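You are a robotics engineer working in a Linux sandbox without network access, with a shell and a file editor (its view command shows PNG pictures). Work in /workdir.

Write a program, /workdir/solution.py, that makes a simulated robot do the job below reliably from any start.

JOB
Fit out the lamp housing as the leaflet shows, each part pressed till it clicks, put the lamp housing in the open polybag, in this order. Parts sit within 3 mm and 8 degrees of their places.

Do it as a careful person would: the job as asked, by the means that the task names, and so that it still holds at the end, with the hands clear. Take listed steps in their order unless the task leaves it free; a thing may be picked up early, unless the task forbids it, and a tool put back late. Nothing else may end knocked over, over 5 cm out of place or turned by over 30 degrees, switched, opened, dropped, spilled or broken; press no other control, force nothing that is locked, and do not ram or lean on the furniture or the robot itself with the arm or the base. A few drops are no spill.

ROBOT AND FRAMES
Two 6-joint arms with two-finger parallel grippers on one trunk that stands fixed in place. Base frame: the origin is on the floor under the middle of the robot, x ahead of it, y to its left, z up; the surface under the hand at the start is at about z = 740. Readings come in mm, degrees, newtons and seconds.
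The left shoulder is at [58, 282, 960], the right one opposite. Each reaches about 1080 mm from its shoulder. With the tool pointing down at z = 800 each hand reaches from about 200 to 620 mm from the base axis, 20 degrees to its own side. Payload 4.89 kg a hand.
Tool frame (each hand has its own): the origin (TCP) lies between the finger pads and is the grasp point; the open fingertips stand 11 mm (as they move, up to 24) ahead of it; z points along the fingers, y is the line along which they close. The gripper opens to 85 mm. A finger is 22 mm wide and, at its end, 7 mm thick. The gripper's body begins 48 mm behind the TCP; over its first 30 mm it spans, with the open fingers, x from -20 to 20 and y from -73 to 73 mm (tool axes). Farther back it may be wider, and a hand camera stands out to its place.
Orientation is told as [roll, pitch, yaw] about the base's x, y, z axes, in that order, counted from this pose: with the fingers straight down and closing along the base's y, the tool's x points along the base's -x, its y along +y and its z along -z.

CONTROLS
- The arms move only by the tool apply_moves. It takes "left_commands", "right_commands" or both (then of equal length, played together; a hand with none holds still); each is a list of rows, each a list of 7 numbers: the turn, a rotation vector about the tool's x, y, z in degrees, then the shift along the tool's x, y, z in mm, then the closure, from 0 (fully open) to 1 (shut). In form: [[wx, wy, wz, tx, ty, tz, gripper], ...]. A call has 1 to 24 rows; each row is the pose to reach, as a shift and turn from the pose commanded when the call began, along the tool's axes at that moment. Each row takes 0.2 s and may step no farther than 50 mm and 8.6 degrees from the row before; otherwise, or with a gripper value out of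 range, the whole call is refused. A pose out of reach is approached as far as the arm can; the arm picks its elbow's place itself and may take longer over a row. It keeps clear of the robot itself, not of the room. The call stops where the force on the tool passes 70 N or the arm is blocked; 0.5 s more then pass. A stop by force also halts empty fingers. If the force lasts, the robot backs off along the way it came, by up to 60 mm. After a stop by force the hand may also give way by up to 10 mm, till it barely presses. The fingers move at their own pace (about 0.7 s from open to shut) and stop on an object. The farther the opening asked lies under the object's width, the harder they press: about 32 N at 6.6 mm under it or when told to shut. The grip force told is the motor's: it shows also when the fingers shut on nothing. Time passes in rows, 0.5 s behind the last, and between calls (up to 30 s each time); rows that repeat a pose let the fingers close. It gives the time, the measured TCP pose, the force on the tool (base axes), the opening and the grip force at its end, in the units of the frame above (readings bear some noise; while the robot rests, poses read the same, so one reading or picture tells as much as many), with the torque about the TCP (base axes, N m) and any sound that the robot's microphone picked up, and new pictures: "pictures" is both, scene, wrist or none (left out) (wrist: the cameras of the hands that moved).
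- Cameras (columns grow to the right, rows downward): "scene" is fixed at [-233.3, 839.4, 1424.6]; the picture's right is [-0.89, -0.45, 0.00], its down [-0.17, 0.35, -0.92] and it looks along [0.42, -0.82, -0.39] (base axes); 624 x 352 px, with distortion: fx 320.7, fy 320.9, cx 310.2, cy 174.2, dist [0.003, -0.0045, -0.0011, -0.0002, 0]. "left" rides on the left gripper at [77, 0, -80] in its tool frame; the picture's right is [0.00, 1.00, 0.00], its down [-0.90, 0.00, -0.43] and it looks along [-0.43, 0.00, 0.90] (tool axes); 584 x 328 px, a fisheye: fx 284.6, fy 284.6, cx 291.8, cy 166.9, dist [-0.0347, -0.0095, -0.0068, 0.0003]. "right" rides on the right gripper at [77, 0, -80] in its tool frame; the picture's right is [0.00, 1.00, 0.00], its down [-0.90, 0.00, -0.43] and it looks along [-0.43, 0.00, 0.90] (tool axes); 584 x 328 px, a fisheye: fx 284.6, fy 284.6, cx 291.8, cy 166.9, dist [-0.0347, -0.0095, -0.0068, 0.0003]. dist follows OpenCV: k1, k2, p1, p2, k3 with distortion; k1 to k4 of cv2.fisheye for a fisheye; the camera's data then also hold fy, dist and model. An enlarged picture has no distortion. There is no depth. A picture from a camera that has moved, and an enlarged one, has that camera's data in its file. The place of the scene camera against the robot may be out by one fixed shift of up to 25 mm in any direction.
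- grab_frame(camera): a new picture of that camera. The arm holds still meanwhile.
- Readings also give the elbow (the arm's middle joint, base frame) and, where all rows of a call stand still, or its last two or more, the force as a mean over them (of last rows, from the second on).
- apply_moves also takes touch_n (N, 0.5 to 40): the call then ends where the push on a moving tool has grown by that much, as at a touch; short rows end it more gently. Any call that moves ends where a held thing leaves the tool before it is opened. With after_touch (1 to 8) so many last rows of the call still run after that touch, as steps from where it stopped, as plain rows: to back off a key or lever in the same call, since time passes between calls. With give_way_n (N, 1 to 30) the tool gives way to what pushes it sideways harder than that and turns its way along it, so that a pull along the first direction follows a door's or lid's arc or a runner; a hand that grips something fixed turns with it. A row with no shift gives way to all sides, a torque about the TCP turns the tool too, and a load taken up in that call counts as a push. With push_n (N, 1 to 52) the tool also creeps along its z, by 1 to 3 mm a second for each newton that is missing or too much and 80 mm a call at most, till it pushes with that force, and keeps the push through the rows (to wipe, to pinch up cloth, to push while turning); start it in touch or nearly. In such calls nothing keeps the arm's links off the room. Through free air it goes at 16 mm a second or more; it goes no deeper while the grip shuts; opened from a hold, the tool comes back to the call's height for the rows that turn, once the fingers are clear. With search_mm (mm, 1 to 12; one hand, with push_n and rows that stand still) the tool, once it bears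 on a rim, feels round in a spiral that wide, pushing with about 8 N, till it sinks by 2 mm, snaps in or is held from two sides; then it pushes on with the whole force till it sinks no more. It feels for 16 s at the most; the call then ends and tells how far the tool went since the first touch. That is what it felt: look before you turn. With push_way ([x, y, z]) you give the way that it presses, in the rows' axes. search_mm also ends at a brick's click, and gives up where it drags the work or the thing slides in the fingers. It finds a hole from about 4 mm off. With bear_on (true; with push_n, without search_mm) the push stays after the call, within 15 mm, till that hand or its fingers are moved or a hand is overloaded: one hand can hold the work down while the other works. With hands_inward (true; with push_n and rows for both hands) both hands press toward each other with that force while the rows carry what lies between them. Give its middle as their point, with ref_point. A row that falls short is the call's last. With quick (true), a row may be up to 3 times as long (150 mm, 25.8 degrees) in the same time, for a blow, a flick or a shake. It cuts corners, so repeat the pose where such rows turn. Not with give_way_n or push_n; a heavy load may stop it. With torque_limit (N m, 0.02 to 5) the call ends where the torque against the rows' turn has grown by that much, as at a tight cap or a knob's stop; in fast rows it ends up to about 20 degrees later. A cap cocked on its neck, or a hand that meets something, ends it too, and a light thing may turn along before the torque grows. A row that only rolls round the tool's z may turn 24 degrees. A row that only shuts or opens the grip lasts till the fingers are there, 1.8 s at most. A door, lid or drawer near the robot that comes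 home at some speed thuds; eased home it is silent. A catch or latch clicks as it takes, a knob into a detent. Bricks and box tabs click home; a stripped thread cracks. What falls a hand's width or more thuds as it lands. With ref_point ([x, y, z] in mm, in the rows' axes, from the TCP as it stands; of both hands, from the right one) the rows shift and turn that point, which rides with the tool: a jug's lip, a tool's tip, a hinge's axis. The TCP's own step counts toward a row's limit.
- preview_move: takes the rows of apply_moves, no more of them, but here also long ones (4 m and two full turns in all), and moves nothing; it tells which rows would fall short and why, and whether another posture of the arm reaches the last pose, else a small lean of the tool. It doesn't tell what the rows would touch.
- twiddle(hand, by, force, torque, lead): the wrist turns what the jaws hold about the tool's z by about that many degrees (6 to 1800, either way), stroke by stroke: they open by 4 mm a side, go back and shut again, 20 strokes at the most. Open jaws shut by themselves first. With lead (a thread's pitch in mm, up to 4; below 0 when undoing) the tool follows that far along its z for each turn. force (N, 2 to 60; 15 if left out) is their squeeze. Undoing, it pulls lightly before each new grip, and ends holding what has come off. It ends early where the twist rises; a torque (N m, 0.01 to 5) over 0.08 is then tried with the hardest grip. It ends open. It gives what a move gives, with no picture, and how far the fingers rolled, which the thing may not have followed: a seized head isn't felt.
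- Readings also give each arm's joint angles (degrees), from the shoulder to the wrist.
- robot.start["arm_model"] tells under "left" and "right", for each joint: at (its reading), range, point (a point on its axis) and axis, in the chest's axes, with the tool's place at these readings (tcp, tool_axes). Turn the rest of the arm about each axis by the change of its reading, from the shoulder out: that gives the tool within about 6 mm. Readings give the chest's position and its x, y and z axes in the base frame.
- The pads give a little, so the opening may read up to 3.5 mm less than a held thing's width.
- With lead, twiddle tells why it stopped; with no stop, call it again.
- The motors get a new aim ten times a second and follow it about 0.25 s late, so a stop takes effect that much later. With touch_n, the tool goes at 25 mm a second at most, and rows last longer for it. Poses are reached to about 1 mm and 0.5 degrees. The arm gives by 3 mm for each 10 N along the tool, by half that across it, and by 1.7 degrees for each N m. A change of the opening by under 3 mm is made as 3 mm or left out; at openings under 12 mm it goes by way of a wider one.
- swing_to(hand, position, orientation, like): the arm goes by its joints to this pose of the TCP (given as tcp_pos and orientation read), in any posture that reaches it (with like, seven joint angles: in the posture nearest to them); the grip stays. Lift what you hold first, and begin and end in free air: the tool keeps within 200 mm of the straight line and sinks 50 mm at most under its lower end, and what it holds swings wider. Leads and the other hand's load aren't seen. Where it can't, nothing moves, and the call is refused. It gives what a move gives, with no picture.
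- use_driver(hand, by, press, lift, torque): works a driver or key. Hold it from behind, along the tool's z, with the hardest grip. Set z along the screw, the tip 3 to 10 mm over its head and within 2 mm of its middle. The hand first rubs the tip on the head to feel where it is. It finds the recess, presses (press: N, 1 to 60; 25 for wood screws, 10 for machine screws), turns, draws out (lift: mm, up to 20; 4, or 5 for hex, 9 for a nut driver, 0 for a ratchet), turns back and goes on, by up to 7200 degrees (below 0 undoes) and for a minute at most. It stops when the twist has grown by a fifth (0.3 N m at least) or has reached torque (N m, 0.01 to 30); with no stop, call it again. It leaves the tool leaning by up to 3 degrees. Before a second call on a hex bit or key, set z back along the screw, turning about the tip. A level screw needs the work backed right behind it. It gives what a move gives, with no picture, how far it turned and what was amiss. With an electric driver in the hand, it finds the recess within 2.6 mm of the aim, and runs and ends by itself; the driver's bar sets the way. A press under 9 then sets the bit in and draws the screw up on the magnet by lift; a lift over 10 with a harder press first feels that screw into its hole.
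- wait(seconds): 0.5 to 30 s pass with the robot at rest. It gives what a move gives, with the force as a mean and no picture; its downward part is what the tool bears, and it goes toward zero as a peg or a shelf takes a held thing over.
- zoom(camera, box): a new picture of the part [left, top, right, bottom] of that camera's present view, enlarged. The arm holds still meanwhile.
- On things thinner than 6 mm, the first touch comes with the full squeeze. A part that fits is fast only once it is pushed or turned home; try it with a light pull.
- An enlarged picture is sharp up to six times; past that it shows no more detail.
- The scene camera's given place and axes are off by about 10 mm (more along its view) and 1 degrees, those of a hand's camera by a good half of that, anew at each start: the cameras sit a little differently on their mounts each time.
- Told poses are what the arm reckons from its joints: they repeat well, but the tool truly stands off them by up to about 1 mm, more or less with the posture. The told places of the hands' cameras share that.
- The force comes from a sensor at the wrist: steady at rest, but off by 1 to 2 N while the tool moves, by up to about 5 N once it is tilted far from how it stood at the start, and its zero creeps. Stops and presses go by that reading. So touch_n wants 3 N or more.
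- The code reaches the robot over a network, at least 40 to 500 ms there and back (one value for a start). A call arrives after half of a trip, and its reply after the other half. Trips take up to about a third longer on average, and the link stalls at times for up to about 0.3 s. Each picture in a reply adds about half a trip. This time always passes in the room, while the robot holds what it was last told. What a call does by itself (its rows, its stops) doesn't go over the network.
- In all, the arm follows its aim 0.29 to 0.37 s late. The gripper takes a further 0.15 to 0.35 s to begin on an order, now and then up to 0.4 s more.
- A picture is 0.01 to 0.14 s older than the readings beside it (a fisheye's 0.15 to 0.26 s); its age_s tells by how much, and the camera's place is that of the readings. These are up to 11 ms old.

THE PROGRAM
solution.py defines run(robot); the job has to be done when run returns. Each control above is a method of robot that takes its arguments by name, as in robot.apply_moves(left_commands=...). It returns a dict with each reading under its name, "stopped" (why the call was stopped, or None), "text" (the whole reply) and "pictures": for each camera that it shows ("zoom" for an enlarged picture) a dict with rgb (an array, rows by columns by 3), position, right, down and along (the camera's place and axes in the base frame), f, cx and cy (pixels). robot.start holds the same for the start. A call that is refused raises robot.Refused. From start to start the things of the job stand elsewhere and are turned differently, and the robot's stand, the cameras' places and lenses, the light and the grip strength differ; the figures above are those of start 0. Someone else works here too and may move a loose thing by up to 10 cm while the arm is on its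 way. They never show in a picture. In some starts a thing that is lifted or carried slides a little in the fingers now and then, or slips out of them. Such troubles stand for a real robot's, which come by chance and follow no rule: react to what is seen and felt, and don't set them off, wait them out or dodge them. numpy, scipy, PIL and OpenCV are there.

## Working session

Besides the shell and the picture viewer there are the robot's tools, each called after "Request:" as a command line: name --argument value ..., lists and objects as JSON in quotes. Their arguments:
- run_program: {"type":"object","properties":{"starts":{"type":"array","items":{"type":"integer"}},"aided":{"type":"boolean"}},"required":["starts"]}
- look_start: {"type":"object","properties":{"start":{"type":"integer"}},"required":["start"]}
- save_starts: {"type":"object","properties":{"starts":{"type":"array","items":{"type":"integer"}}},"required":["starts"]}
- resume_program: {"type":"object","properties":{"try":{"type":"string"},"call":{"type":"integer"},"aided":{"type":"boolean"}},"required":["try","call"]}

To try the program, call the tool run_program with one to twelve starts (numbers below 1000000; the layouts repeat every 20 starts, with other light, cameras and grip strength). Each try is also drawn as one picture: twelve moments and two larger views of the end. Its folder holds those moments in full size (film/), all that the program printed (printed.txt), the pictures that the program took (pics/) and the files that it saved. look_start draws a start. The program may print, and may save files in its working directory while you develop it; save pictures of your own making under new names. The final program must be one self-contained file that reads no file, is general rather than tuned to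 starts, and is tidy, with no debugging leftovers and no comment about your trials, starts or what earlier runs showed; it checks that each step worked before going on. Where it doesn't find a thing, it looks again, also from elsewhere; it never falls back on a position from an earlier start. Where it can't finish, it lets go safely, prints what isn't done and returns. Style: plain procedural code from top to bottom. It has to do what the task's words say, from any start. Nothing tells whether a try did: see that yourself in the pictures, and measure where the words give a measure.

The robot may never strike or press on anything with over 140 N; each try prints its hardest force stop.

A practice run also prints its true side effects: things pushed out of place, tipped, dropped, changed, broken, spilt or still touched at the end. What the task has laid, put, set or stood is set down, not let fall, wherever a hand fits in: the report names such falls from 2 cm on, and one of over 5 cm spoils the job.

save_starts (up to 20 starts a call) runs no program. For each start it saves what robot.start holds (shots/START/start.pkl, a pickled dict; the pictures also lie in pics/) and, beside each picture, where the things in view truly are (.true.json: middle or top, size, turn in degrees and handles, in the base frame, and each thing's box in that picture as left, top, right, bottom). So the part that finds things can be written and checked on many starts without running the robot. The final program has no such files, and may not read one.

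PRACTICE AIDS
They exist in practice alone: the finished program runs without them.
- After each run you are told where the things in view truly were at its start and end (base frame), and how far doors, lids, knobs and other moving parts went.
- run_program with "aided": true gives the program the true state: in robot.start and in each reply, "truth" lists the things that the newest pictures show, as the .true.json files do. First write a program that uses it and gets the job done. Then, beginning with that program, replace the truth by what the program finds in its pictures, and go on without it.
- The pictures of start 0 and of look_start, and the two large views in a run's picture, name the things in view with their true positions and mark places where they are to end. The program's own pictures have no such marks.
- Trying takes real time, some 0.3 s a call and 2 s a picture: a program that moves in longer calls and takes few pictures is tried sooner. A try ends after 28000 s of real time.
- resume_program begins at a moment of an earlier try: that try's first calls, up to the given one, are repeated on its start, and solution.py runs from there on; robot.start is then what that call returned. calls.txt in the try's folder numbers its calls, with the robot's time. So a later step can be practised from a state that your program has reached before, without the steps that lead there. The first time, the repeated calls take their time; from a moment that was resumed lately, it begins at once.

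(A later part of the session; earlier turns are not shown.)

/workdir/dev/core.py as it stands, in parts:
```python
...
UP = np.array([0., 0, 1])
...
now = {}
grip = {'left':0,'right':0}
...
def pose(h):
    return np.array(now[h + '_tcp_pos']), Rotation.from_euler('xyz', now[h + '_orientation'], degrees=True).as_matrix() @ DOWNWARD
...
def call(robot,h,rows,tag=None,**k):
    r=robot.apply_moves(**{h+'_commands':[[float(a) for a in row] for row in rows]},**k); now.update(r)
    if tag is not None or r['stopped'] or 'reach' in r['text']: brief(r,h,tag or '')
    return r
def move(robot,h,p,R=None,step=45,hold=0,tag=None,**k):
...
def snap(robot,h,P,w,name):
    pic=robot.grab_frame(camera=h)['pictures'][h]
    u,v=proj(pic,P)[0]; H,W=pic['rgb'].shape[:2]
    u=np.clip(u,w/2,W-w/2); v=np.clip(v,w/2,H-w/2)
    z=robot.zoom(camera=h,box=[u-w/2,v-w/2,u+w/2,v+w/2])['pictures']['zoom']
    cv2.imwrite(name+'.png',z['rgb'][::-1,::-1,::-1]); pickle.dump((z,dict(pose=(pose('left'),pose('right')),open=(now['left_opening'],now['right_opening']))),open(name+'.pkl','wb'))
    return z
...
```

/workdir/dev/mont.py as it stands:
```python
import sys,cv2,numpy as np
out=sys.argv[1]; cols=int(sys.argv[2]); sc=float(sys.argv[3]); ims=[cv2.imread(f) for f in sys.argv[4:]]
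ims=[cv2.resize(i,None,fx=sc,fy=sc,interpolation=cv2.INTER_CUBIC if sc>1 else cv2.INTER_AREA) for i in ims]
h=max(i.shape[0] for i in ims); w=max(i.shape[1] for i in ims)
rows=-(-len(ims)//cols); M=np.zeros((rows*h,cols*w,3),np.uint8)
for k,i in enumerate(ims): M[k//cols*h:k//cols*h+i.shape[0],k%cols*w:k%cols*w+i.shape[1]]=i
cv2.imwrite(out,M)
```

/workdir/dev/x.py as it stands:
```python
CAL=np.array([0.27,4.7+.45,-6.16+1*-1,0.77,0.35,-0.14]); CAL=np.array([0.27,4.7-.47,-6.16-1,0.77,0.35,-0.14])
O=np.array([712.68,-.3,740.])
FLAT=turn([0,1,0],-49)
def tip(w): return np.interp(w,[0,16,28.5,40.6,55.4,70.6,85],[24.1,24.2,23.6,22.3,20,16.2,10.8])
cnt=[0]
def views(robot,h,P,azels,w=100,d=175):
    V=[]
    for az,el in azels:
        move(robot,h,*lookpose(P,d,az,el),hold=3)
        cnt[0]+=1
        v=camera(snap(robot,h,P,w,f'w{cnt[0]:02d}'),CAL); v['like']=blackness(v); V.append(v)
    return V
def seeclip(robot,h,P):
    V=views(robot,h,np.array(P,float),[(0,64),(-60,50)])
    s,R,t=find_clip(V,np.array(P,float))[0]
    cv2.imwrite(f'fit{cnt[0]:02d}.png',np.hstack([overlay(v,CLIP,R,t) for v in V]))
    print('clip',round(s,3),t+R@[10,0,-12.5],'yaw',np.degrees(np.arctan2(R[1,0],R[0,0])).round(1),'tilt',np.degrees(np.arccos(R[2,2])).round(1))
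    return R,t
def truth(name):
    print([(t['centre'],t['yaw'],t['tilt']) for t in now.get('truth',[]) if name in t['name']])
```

View /workdir/v/m.png

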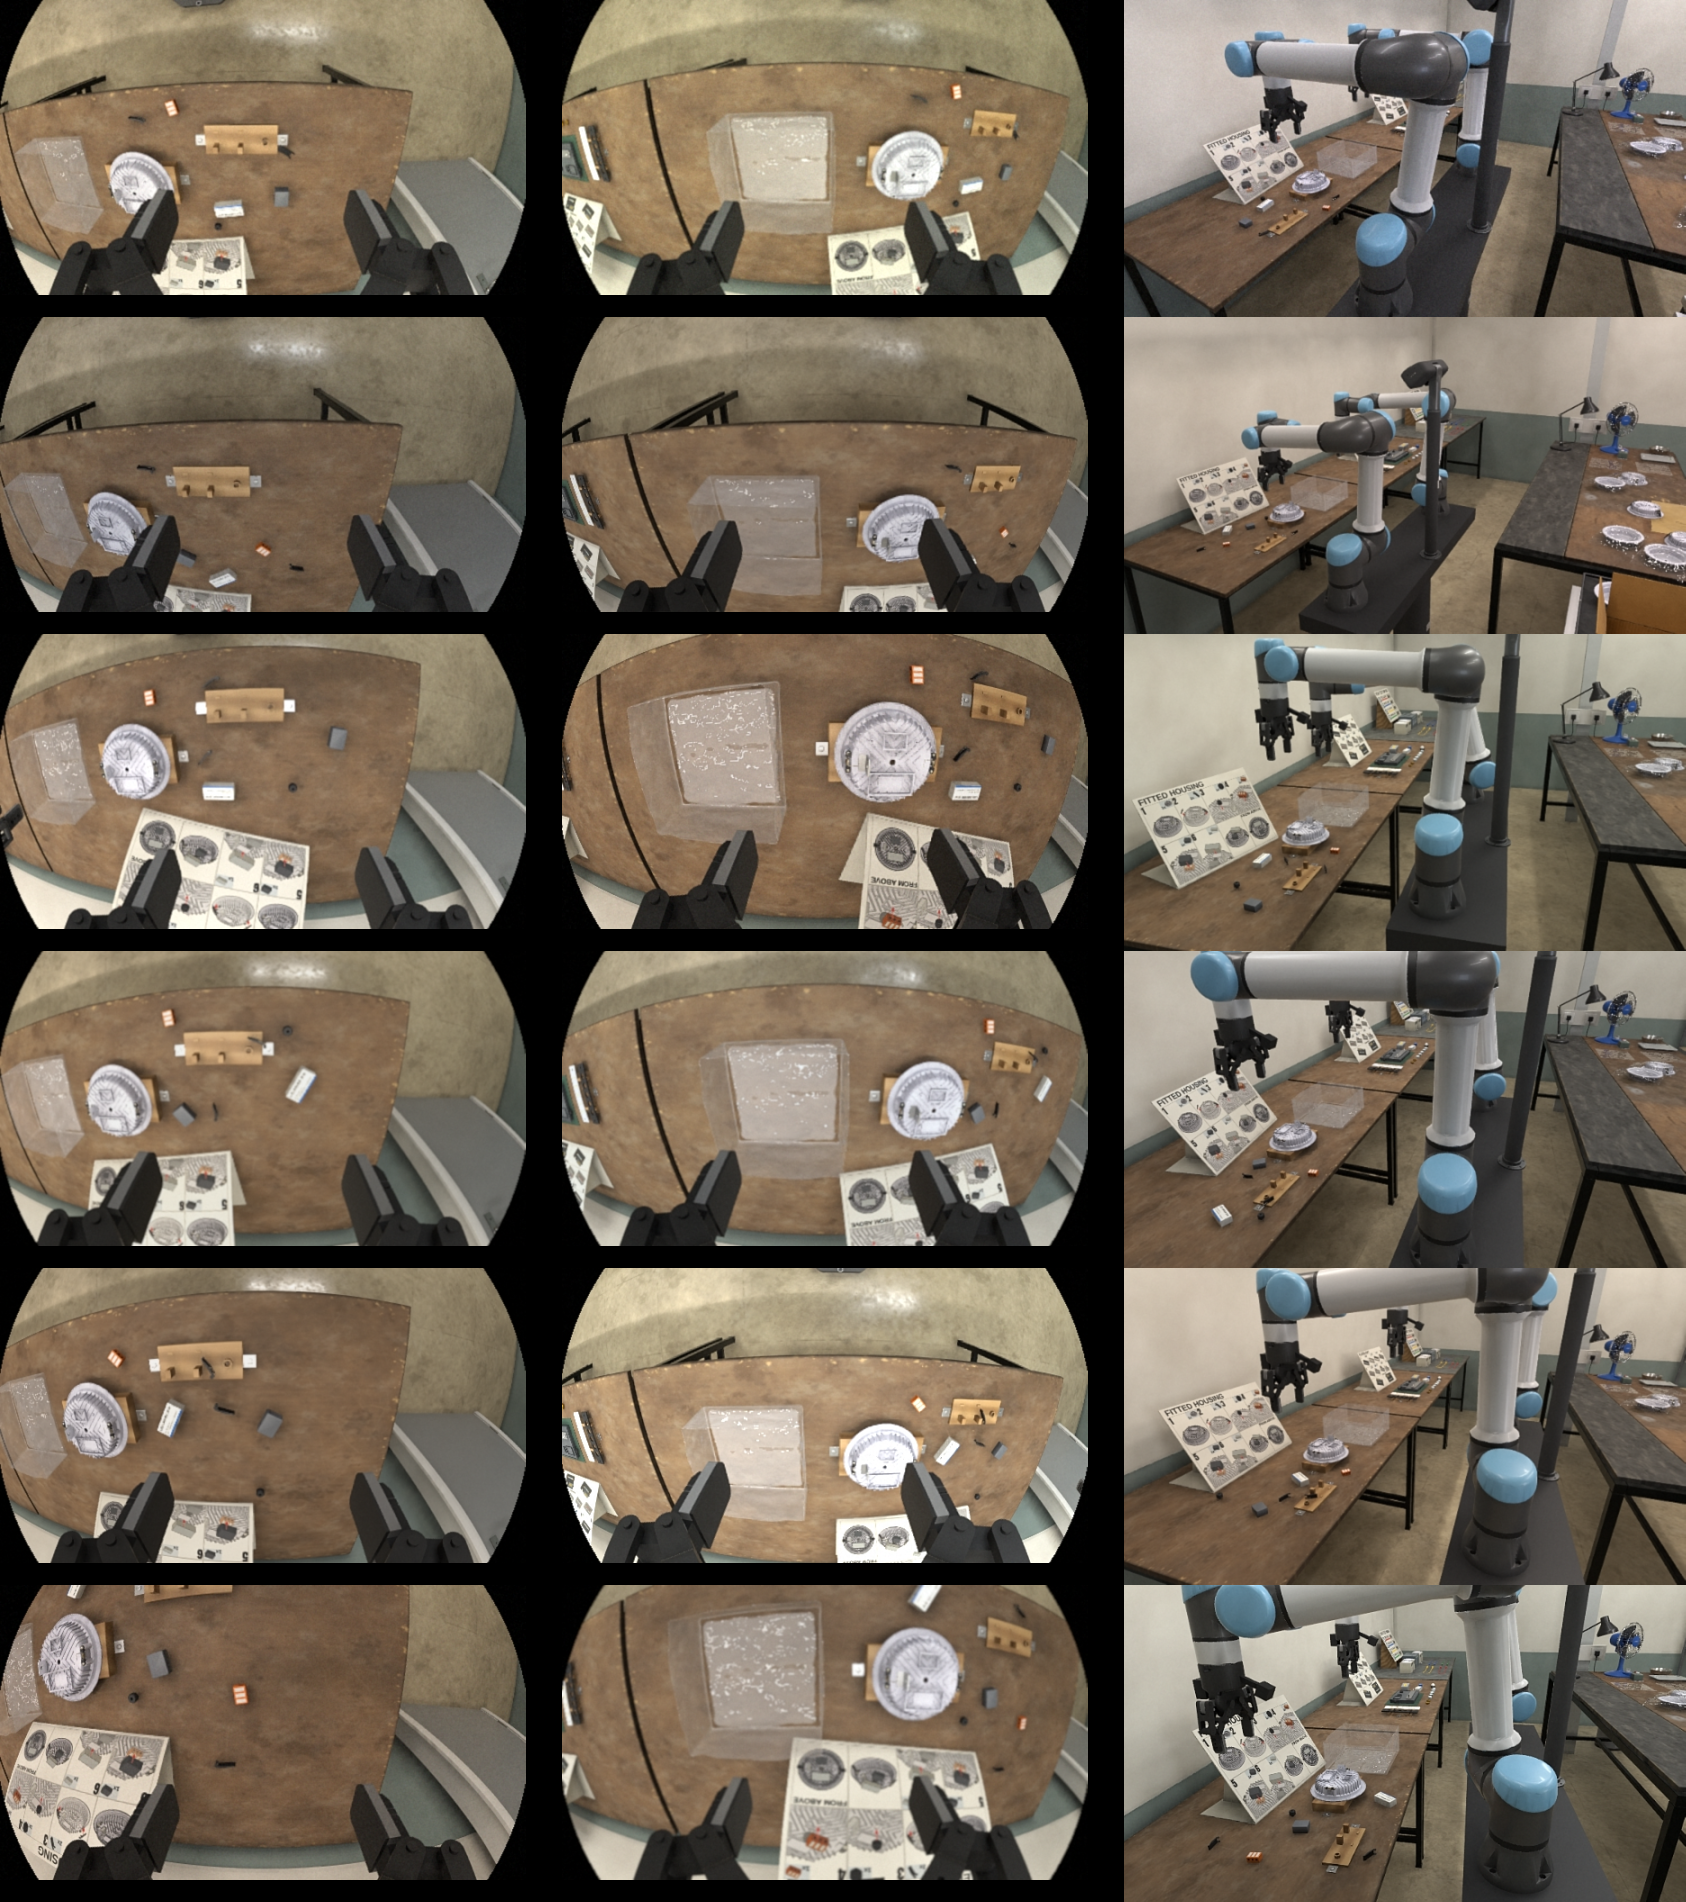

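```bash
cd /workdir && ls runs/004_start0/pics | head -50; ls runs/006_start0 | head -80; ls runs/011_start0 runs/014_start0; cat runs/014_start0/calls.txt | head
```

```text
000_left.json
000_left.png
000_right.json
000_right.png
000_scene.json
000_scene.png
003_left.json
003_left.png
006_left.json
006_left.png
007_zoom.json
007_zoom.png
008_left.json
008_left.png
010_zoom.json
010_zoom.png
011_left.json
011_left.png
012_zoom.json
012_zoom.png
015_left.json
015_left.png
016_zoom.json
016_zoom.png
017_left.json
017_left.png
018_zoom.json
018_zoom.png
019_left.json
019_left.png
021_zoom.json
021_zoom.png
022_left.json
022_left.png
023_zoom.json
023_zoom.png
024_left.json
024_left.png
025_zoom.json
025_zoom.png
026_left.json
026_left.png
028_zoom.json
028_zoom.png
030_left.json
030_left.png
031_zoom.json
031_zoom.png
032_left.json
032_left.png
b0.png
b1.png
b2.png
bag0.png
bag1.png
calls.txt
d0.png
film
film.png
g0.png
g1.png
h0.png
h1.png
h2.png
h3.png
h4.png
h5.png
h6.png
h7.png
h8.png
h9.png
log.pkl
p0.png
p1.png
p2.png
p3.png
pics
printed.txt
r0.png
r1.png
r2.png
r3.png
r4.png
solution.py
v0.png
v1.png
runs/011_start0:
block.pkl
block.png
calls.txt
cover.pkl
cover.png
driver.pkl
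driver.png
film
film.png
grommet.pkl
grommet.png
pics
printed.txt
solution.py

runs/014_start0:
calls.txt
film
film.png
pics
printed.txt
solution.py
1 1.5 s apply_moves
2 3.1 s apply_moves
3 4.0 s apply_moves
4 5.0 s apply_moves
5 5.9 s apply_moves
6 6.9 s apply_moves
7 7.8 s apply_moves
8 8.8 s apply_moves
9 9.7 s apply_moves
10 10.7 s apply_moves
```

```bash
cd /workdir && python3 dev/mont.py v/m.png 4 0.8 runs/006_start0/{h0,h3,h7,r1,p0,p1,p2,p3,b0,g0,d0,v0}.png; ls runs/009_start0 runs/010_start0 runs/008_start0
```

```text
runs/008_start0:
calls.txt
film
film.png
fit02.png
fit04.png
held1.pkl
held1.png
pics
pose.pkl
printed.txt
solution.py
w01.pkl
w01.png
w02.pkl
w02.png
w03.pkl
w03.png
w04.pkl
w04.png

runs/009_start0:
above.pkl
above.png
calls.txt
film
film.png
ov.png
pics
pressed.pkl
pressed.png
printed.txt
solution.py

runs/010_start0:
calls.txt
film
film.png
pics
pressed.pkl
pressed.png
printed.txt
solution.py
```

View /workdir/v/m.png

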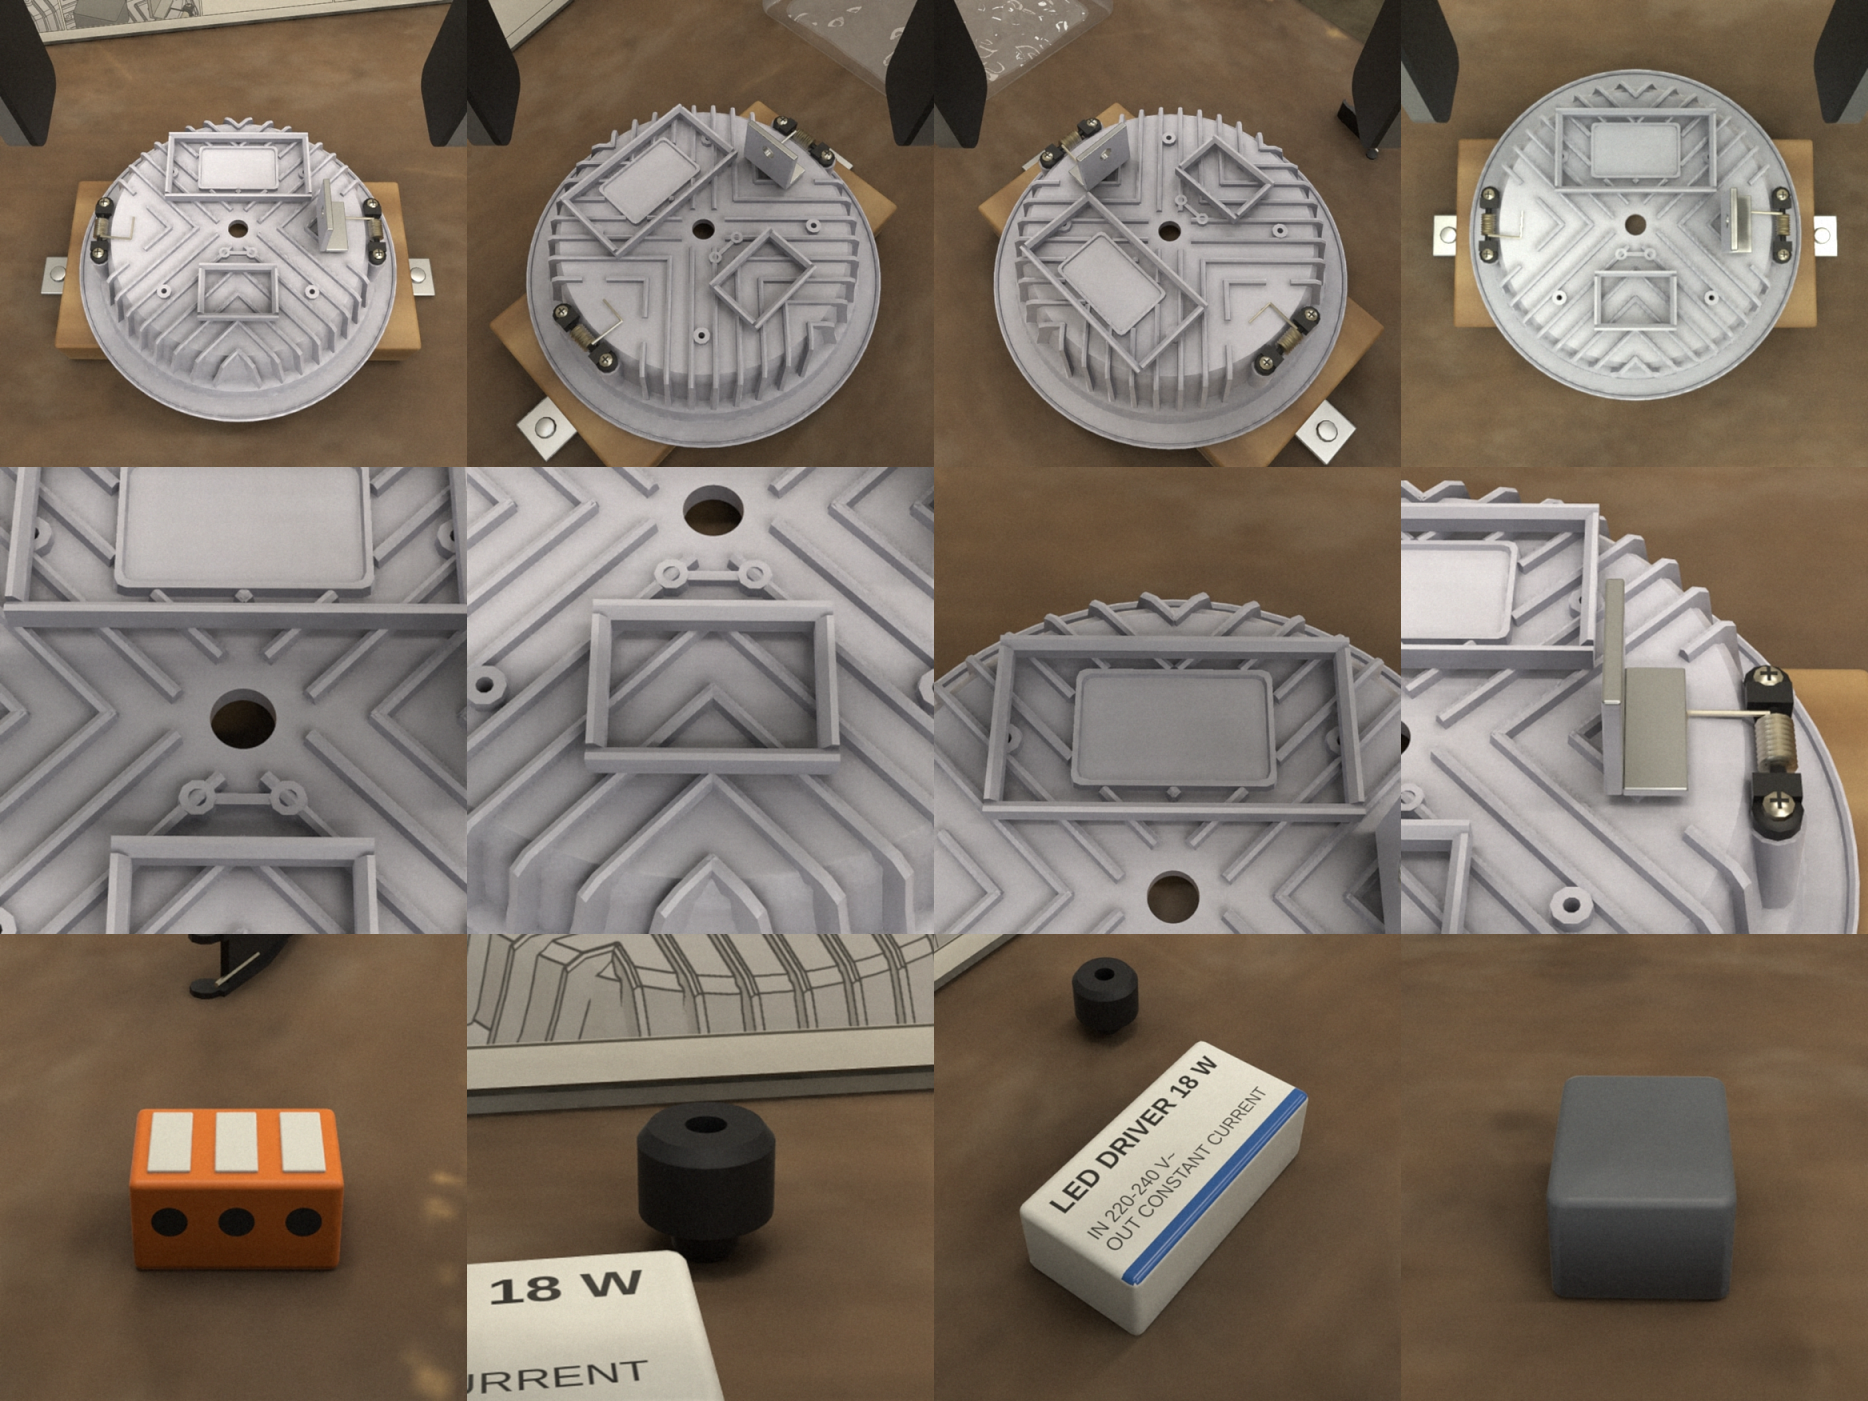

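```bash
cd /workdir && python3 dev/mont.py v/m.png 4 0.8 runs/008_start0/{w01,w02,w03,w04,held1}.png runs/009_start0/{above,pressed}.png runs/010_start0/pressed.png runs/011_start0/{grommet,block,cover,driver}.png; cat runs/009_start0/printed.txt runs/010_start0/printed.txt | cut -c1-200
```

```text
corner z 740.9668237073681
down t 58.6 l [506.5, 231.0, 767.9] [0.3, -22.7, -108.1] F [0.3, 0.7, 0.5] T [-0.08, 0.05, -0.03] o 26.1 0.0  
shut t 60.3 l [506.5, 230.9, 767.9] [0.3, -22.7, -108.0] F [0.3, 0.5, 1.0] T [-0.01, 0.04, -0.04] o 13.7 31.8  
lift t 61.7 l [506.7, 231.5, 867.4] [-0.4, -22.7, -108.2] F [0.4, 0.9, 0.7] T [-0.11, 0.05, -0.04] o 13.7 31.6  
above t 76.9 l [712.6, 93.4, 822.4] [0.5, 25.1, 90.3] F [0.0, 0.7, 1.2] T [-0.02, 0.01, -0.01] o 13.7 31.9  
8 t 78.5 l [712.5, 93.3, 821.4] [0.5, 25.1, 90.3] F [-0.1, 0.5, 1.3] T [0.02, -0.01, -0.01] o 13.7 31.9  
7 t 79.7 l [712.3, 93.3, 820.3] [0.5, 25.1, 90.3] F [-0.1, 0.4, 1.6] T [0.05, -0.01, 0.0] o 13.7 32.0  
6 t 80.9 l [712.5, 93.2, 819.2] [0.5, 25.1, 90.3] F [0.1, 0.5, 1.1] T [0.01, 0.02, -0.02] o 13.7 31.7  
5 t 82.0 l [712.4, 93.3, 818.3] [0.5, 25.1, 90.3] F [-0.1, 0.5, 1.3] T [0.02, 0.0, -0.01] o 13.7 32.2  
4 t 83.2 l [712.4, 93.5, 817.1] [0.5, 25.1, 90.3] F [0.2, 0.5, 1.1] T [0.01, 0.02, -0.01] o 13.7 31.4  
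3 t 84.3 l [712.3, 93.3, 816.2] [0.5, 25.1, 90.3] F [-0.1, 0.6, 1.3] T [0.0, -0.01, 0.0] o 13.7 31.8  
2 t 85.4 l [712.3, 93.3, 815.2] [0.5, 25.1, 90.3] F [0.1, 0.3, 1.4] T [0.02, 0.03, -0.02] o 13.7 31.9  
1 t 86.6 l [712.3, 93.1, 814.2] [0.5, 25.1, 90.3] F [0.3, 0.2, 1.6] T [0.06, 0.04, -0.02] o 13.7 31.9  
0 t 87.7 l [712.4, 93.1, 813.7] [0.5, 25.2, 90.3] F [0.2, 0.1, 2.8] T [0.02, 0.02, 0.0] o 13.7 31.8  
-1 t 88.9 l [712.4, 93.4, 813.4] [0.4, 25.2, 90.3] F [0.1, 0.2, 3.9] T [-0.02, 0.01, -0.01] o 13.7 31.6  
-2 t 90.0 l [712.5, 93.3, 813.3] [0.4, 25.3, 90.2] F [-0.1, 0.3, 6.0] T [-0.05, 0.03, -0.03] o 13.7 31.6  
-3 t 91.2 l [712.7, 93.3, 813.1] [0.6, 25.8, 90.3] F [-1.3, -0.1, 8.7] T [-0.09, -0.02, -0.04] o 13.7 31.8  
-4 t 92.3 l [712.8, 93.2, 812.9] [0.6, 25.9, 90.2] F [-1.5, 0.0, 10.8] T [-0.08, -0.01, -0.06] o 13.7 31.5  
-5 t 93.5 l [713.0, 93.0, 812.9] [0.5, 26.0, 90.1] F [-2.3, -0.2, 12.9] T [-0.13, 0.02, -0.09] o 13.7 31.9  
-6 t 94.7 l [713.0, 92.9, 812.7] [0.6, 26.1, 90.1] F [-3.0, 0.6, 15.0] T [-0.27, 0.04, -0.11] o 13.7 31.8  
-7 t 95.9 l [713.1, 92.9, 812.5] [0.6, 26.3, 90.1] F [-4.1, 0.2, 17.1] T [-0.26, 0.01, -0.1] o 13.7 31.8  
[([637.0, 334.0, 747.0], -128.0, 135), ([713.0, 77.0, 795.0], 90.0, 1)]
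0 t 97.0 l [713.0, 93.0, 812.3] [0.6, 26.3, 90.1] F [-3.7, 0.1, 17.3] T [-0.26, 0.03, -0.11] o 13.7 31.4  
1 t 98.2 l [712.8, 93.1, 811.7] [0.6, 26.3, 90.1] F [-5.3, 0.7, 18.4] T [-0.3, 0.04, -0.12] o 13.7 31.5  ['heard: snap']
2 t 99.3 l [712.8, 93.1, 811.6] [0.6, 26.3, 90.1] F [-4.4, 0.5, 19.7] T [-0.3, 0.09, -0.12] o 13.7 31.9  
3 t 100.5 l [712.9, 93.1, 811.6] [0.6, 26.4, 90.1] F [-5.0, 0.7, 21.9] T [-0.34, 0.09, -0.13] o 13.7 32.0  
4 t 101.6 l [712.9, 93.1, 811.5] [0.6, 26.5, 90.0] F [-5.7, 0.5, 24.1] T [-0.32, 0.09, -0.14] o 13.7 31.9  
5 t 102.8 l [713.0, 93.1, 811.5] [0.3, 26.5, 89.8] F [-6.2, 0.6, 25.9] T [-0.38, 0.15, -0.11] o 13.7 31.9  
6 t 103.9 l [713.0, 93.1, 811.5] [0.3, 26.5, 89.7] F [-7.1, 0.6, 28.3] T [-0.37, 0.14, -0.12] o 13.7 31.8  
7 t 105.0 l [712.9, 93.0, 811.1] [0.1, 26.5, 89.7] F [-4.8, 1.5, 28.6] T [-0.38, 0.17, -0.12] o 13.7 31.6  
8 t 106.2 l [712.9, 93.0, 809.5] [0.1, 26.4, 89.7] F [-4.7, 1.4, 28.7] T [-0.36, 0.14, -0.1] o 13.7 32.6  
9 t 107.4 l [712.9, 92.9, 809.0] [0.1, 26.4, 89.7] F [-4.7, 1.7, 28.4] T [-0.39, 0.14, -0.09] o 13.7 31.9  
[([637.0, 334.0, 747.0], -128.0, 135), ([713.0, 76.0, 794.0], 90.0, 2)]
```

View /workdir/v/m.png

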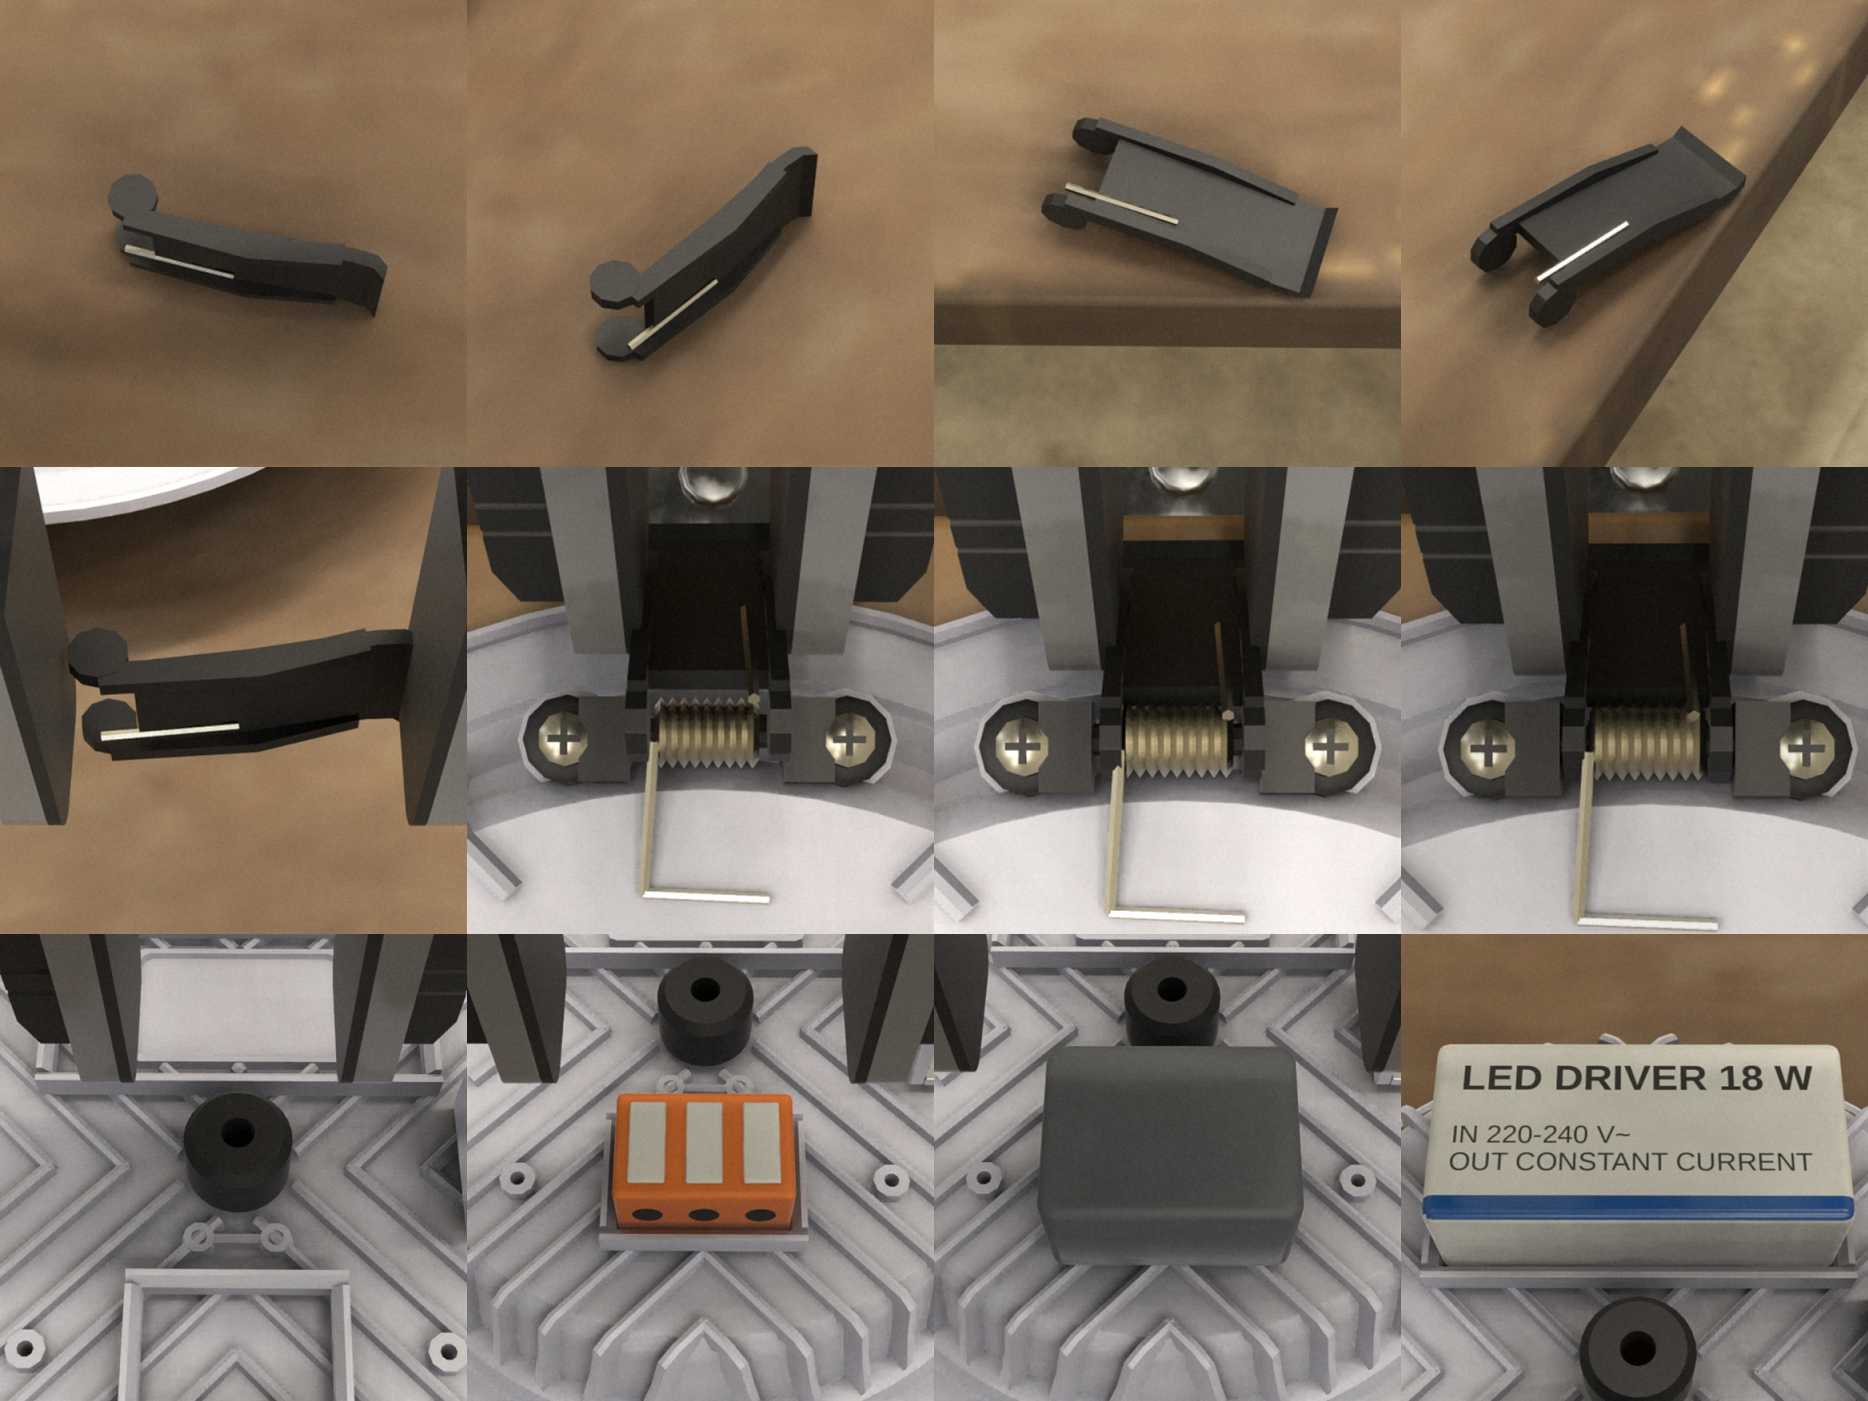

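```bash
cd /workdir && cat runs/009_start0/calls.txt | tr '\n' ';' | cut -c1-2500; echo; cat dev/e8.py; cat dev/e11.py
```

```text
1 2.3 s apply_moves;2 5.7 s apply_moves;3 5.8 s grab_frame;4 6.0 s zoom;5 9.3 s apply_moves;6 9.4 s grab_frame;7 9.6 s zoom;8 12.9 s apply_moves;9 15.1 s apply_moves;10 16.2 s apply_moves;11 17.4 s apply_moves;12 18.5 s apply_moves;13 19.7 s apply_moves;14 20.8 s apply_moves;15 22.0 s apply_moves;16 23.1 s apply_moves;17 25.3 s apply_moves;18 26.4 s apply_moves;19 26.6 s grab_frame;20 26.8 s zoom;21 29.2 s apply_moves;22 30.6 s apply_moves;23 31.7 s apply_moves;24 32.9 s apply_moves;25 34.0 s apply_moves;26 35.7 s apply_moves;27 37.3 s apply_moves;28 38.5 s apply_moves;29 41.5 s apply_moves;30 41.6 s grab_frame;31 41.8 s zoom;32 45.1 s apply_moves;33 45.2 s grab_frame;34 45.4 s zoom;35 47.3 s apply_moves;36 49.4 s apply_moves;37 50.6 s apply_moves;38 51.7 s apply_moves;39 52.9 s apply_moves;40 54.0 s apply_moves;41 55.1 s apply_moves;42 56.3 s apply_moves;43 57.5 s apply_moves;44 58.6 s apply_moves;45 60.3 s apply_moves;46 61.7 s apply_moves;47 66.5 s apply_moves;48 68.9 s apply_moves;49 70.0 s apply_moves;50 71.2 s apply_moves;51 72.3 s apply_moves;52 73.5 s apply_moves;53 74.6 s apply_moves;54 75.8 s apply_moves;55 76.9 s apply_moves;56 77.0 s grab_frame;57 77.3 s zoom;58 78.5 s apply_moves;59 79.7 s apply_moves;60 80.9 s apply_moves;61 82.0 s apply_moves;62 83.2 s apply_moves;63 84.3 s apply_moves;64 85.4 s apply_moves;65 86.6 s apply_moves;66 87.7 s apply_moves;67 88.9 s apply_moves;68 90.0 s apply_moves;69 91.2 s apply_moves;70 92.3 s apply_moves;71 93.5 s apply_moves;72 94.7 s apply_moves;73 95.9 s apply_moves;74 96.0 s grab_frame;75 96.2 s zoom;

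def run(robot):
    now.update(robot.start); h='left'; grip[h]=1
    G=pose(h)[1]
    for k in range(10):
        r=call(robot,h,[[0,0,0,*(G.T@-UP),1]]*2,tag=f'{k}')
        if r['left_wrist_force'][2]>36 or 'click' in r['text']: break
    snap(robot,h,O+[0,66.8,66.5],98,'pressed'); truth('clip')
def run(robot):
    now.update(robot.start); h='left'
    np.set_printoptions(precision=2)
    c=np.zeros(3); p0,R0=pose(h); g=0
    def go(d,n=1,hold=0,**k):
        nonlocal c
        d=np.array(d,float); c=c+d
        call(robot,h,[[0,0,0,*(R0.T@d*i/n),g] for i in range(1,n+1)]+[[0,0,0,*(R0.T@d),g]]*hold,**k)
        p,R=pose(h); return ' '.join('%.1f'%a for a in p-p0-c)
    go([100,0,-100],4)
    for g in (0,1):
        go([0,0,0],hold=3)
        for d,n,hold,k in (([0,0,-1],1,0,{}),([0,0,-1],1,1,{}),([0,0,-2],1,1,{}),([0,0,-5],1,1,{}),([0,0,-3],3,2,dict(touch_n=5)),([.3,0,0],1,1,{}),([0,1,0],1,1,{}),([0,0,0],1,1,dict(give_way_n=10))):
            print(g,d,n,hold,k,' | '.join(go(d,n,hold,**k) for _ in range(8)))
```

```bash
cd /workdir && cat > dev/e12.py <<'E'
def run(robot):
    now.update(robot.start); h='left'; grip[h]=1
    p0,G=pose(h)
    for dx,dy in [(0,0),(.5,0),(1,0),(1.5,0),(2.2,0),(-.5,0),(-1,0),(-1.5,0),(-2.2,0),(-3,0),(0,1),(0,2),(0,3),(0,-1),(0,-2),(0,-3)]:
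        move(robot,h,p0+[dx+3,dy,2]); move(robot,h,p0+[dx,dy,0],hold=1)
        a=pose(h)[0]
        r=move(robot,h,a-14*UP,step=1.,touch_n=5)
        b=pose(h)[0]
        print((dx,dy),a-p0,b-p0,b[2],r['left_wrist_force'],r['left_orientation'],'heard' in r['text'])
        move(robot,h,[*b[:2],p0[2]])
    move(robot,h,p0+[2,-1.5,-2],hold=1)
    r=call(robot,h,[[0,0,0,0,0,0,1]]*3,push_n=24,search_mm=4,push_way=list(G.T@-UP)); print(r['text']); 
    snap(robot,h,O+[0,66.8,66.5],98,'pressed'); truth('clip')
E
cat dev/core.py dev/fit.py dev/x.py dev/e12.py > solution.py
```

```text
(no output)
```

Request:
resume_program --try "009_start0" --call 57 --aided true

```text
start 0: the program ran to its end; ended at 182 s after 68 calls; force stops 0; side effects: bag housing is still touched; bag clip is still touched; picture: runs/015_start0/film.png
truly, at the start (base frame, mm): spring clip middle [637.0, 334.0, 747.0], turned -128.0 degrees; spring clip middle [560.0, 12.0, 747.0], turned -160.0 degrees; cable grommet middle [842.0, 173.0, 749.0], turned -3.0 degrees; terminal block middle [537.0, 101.0, 748.0], turned 16.0 degrees; terminal cover middle [748.0, 328.0, 751.0], turned 179.0 degrees; lamp driver middle [784.0, 206.0, 751.0], turned -82.0 degrees; lamp housing middle [712.0, 0.0, 802.0], turned -90.0 degrees; open polybag middle [712.0, -290.0, 779.0]
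truly, at the end (base frame, mm): spring clip middle [637.0, 334.0, 747.0], turned -128.0 degrees; spring clip middle [714.0, 72.0, 792.0], turned 91.0 degrees; cable grommet middle [842.0, 173.0, 749.0], turned -3.0 degrees; terminal block middle [537.0, 101.0, 748.0], turned 16.0 degrees; terminal cover middle [748.0, 328.0, 751.0], turned 179.0 degrees; lamp driver middle [784.0, 206.0, 751.0], turned -82.0 degrees; lamp housing middle [714.0, -3.0, 802.0], turned -90.0 degrees; open polybag middle [712.0, -290.0, 779.0]; leaflet middle [1008.0, 41.0, 873.0], turned -82.0 degrees
.6, 1.6] T [0.0, -0.02, 0.0] o 13.7 31.6  ['stopped in row 8 (left hand): touch']
(0, 2) [ 0.5  2.1 -0.8] [ 0.6  2.5 -3.7] 818.5 [-0.1, 0.6, 1.6] [0.3, 25.8, 90.0] False
 t 152.9 l [712.3, 96.1, 818.7] [0.4, 25.7, 90.0] F [-0.2, 0.8, 1.7] T [-0.03, -0.04, 0.02] o 13.7 31.8  ['stopped in row 8 (left hand): touch']
(0, 3) [ 0.2  3.  -0.2] [-0.1  2.7 -3.5] 818.7 [-0.2, 0.8, 1.7] [0.4, 25.7, 90.0] False
 t 158.0 l [712.3, 93.3, 818.7] [0.4, 25.7, 90.0] F [-0.6, 1.3, 2.5] T [-0.06, -0.05, 0.03] o 13.7 31.4  ['stopped in row 7 (left hand): touch']
(0, -1) [-0.2 -1.3 -0.5] [-0.1 -0.1 -3.5] 818.7 [-0.6, 1.3, 2.5] [0.4, 25.7, 90.0] False
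 t 163.0 l [713.0, 91.7, 818.5] [0.4, 25.6, 90.0] F [-0.3, 1.1, 1.6] T [0.0, -0.03, 0.01] o 13.7 31.6  ['stopped in row 7 (left hand): touch']
(0, -2) [-0.1 -2.   0.3] [ 0.6 -1.7 -3.7] 818.5 [-0.3, 1.1, 1.6] [0.4, 25.6, 90.0] False
 t 168.3 l [712.9, 91.5, 818.4] [0.4, 25.6, 90.0] F [0.0, 1.2, 1.7] T [0.03, -0.02, 0.01] o 13.7 32.0  ['stopped in row 8 (left hand): touch']
(0, -3) [ 0.1 -2.6  0.1] [ 0.5 -1.9 -3.8] 818.4 [0.0, 1.2, 1.7] [0.4, 25.6, 90.0] False
 t 181.6 l [714.1, 90.9, 806.4] [0.9, 33.1, 90.7] F [-1.3, 2.1, 4.7] T [-0.01, -0.08, 0.03] o 13.7 31.8  ['the left tool went since the first touch: [-0.6, -1.4, -11.6]', 'stopped in row 3 (left hand): it sank and bears again, or is held from two sides; the commanded pose is now the measured one']
clock: 181.6
left_tcp_pos: [714.1, 90.9, 806.4]
left_orientation: [0.9, 33.1, 90.7]
left_wrist_force: [-1.3, 2.1, 4.7]
left_mean force: [-0.4, 2.4, 10.98]
left_torque: [-0.01, -0.08, 0.03]
left_opening: 13.7
left_finger_force: 31.8
left_joint angles: [5.4, 42.5, 0.0, 90.8, 136.2, 57.0, 96.7]
left_elbow: [345.1, 386.1, 1273.1]
right_tcp_pos: [449.9, -500.0, 1149.8]
right_orientation: [-0.2, 0.1, 0.2]
right_wrist_force: [0.1, -0.2, -0.2]
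right_mean force: [0.08, -0.24, 0.25]
right_torque: [0.02, 0.0, -0.01]
right_opening: 85.0
right_finger_force: 0.1
right_joint angles: [-31.1, -15.8, 0.0, 102.5, 86.7, 90.3, -31.2]
right_elbow: [-36.0, -354.0, 1369.1]
left joints allow a turn about the tool's z of: [270.0, -70.0]
the left tool went since the first touch: [-0.6, -1.4, -11.6]
chest position: [-0.4, 0.1, 960.0]
chest axes: [[1.0, -0.0001, 0.0002], [0.0001, 1.0, 0.0001], [-0.0002, -0.0001, 1.0]]
stopped in row 3 (left hand): it sank and bears again, or is held from two sides; the commanded pose is now the measured one
[([637.0, 334.0, 747.0], -128.0, 135), ([714.0, 72.0, 792.0], 91.0, 16)]
```

```bash
cd /workdir && grep '^(' runs/015_start0/printed.txt
```

```text
(0, 0) [ 0.5 -0.4  0.2] [ 0.4 -0.2 -8.6] 813.6 [-0.1, 0.9, 2.4] [0.4, 25.4, 90.2] False
(0.5, 0) [ 0.5 -0.2 -0.6] [ 0.6 -0.1 -8.6] 813.6 [0.6, 0.9, 2.9] [0.3, 25.4, 90.2] False
(1, 0) [ 0.8 -0.2 -0.5] [ 0.8 -0.3 -8.7] 813.5 [0.1, 0.3, 2.6] [0.3, 25.4, 90.2] False
(1.5, 0) [2.1 0.2 0.8] [ 1.9  0.2 -4.8] 817.4 [-0.5, 1.3, 2.0] [0.4, 25.4, 90.2] False
(2.2, 0) [2.6 0.3 0.4] [ 2.4  0.2 -4.9] 817.3 [-0.3, 0.3, 1.6] [0.3, 25.6, 90.1] False
(-0.5, 0) [-0.2  0.   0. ] [-0.2  0.  -5.2] 817.0 [0.4, 0.6, 1.1] [0.3, 25.6, 90.1] False
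(-1, 0) [-1.4 -0.4 -0.1] [-0.7  0.2 -8.6] 813.6 [-0.3, 0.8, 1.7] [0.1, 25.9, 90.0] False
(-1.5, 0) [-1.  -0.1  0.6] [-0.8  0.2 -8.4] 813.8 [0.0, 1.0, 3.2] [0.4, 25.5, 90.1] False
(-2.2, 0) [-1.5 -0.2  0.2] [-1.2 -0.3 -8.6] 813.6 [-0.3, 1.0, 3.0] [0.4, 25.5, 90.1] False
(-3, 0) [-3.6 -1.1 -0.3] [-2.9 -0.6 -8.7] 813.5 [0.2, 0.4, 1.8] [0.2, 25.8, 90.0] False
(0, 1) [-0.2  0.8 -0.5] [ 0.3  1.1 -3.5] 818.7 [-0.4, 1.0, 1.9] [0.4, 25.6, 90.1] False
(0, 2) [ 0.5  2.1 -0.8] [ 0.6  2.5 -3.7] 818.5 [-0.1, 0.6, 1.6] [0.3, 25.8, 90.0] False
(0, 3) [ 0.2  3.  -0.2] [-0.1  2.7 -3.5] 818.7 [-0.2, 0.8, 1.7] [0.4, 25.7, 90.0] False
(0, -1) [-0.2 -1.3 -0.5] [-0.1 -0.1 -3.5] 818.7 [-0.6, 1.3, 2.5] [0.4, 25.7, 90.0] False
(0, -2) [-0.1 -2.   0.3] [ 0.6 -1.7 -3.7] 818.5 [-0.3, 1.1, 1.6] [0.4, 25.6, 90.0] False
(0, -3) [ 0.1 -2.6  0.1] [ 0.5 -1.9 -3.8] 818.4 [0.0, 1.2, 1.7] [0.4, 25.6, 90.0] False
```

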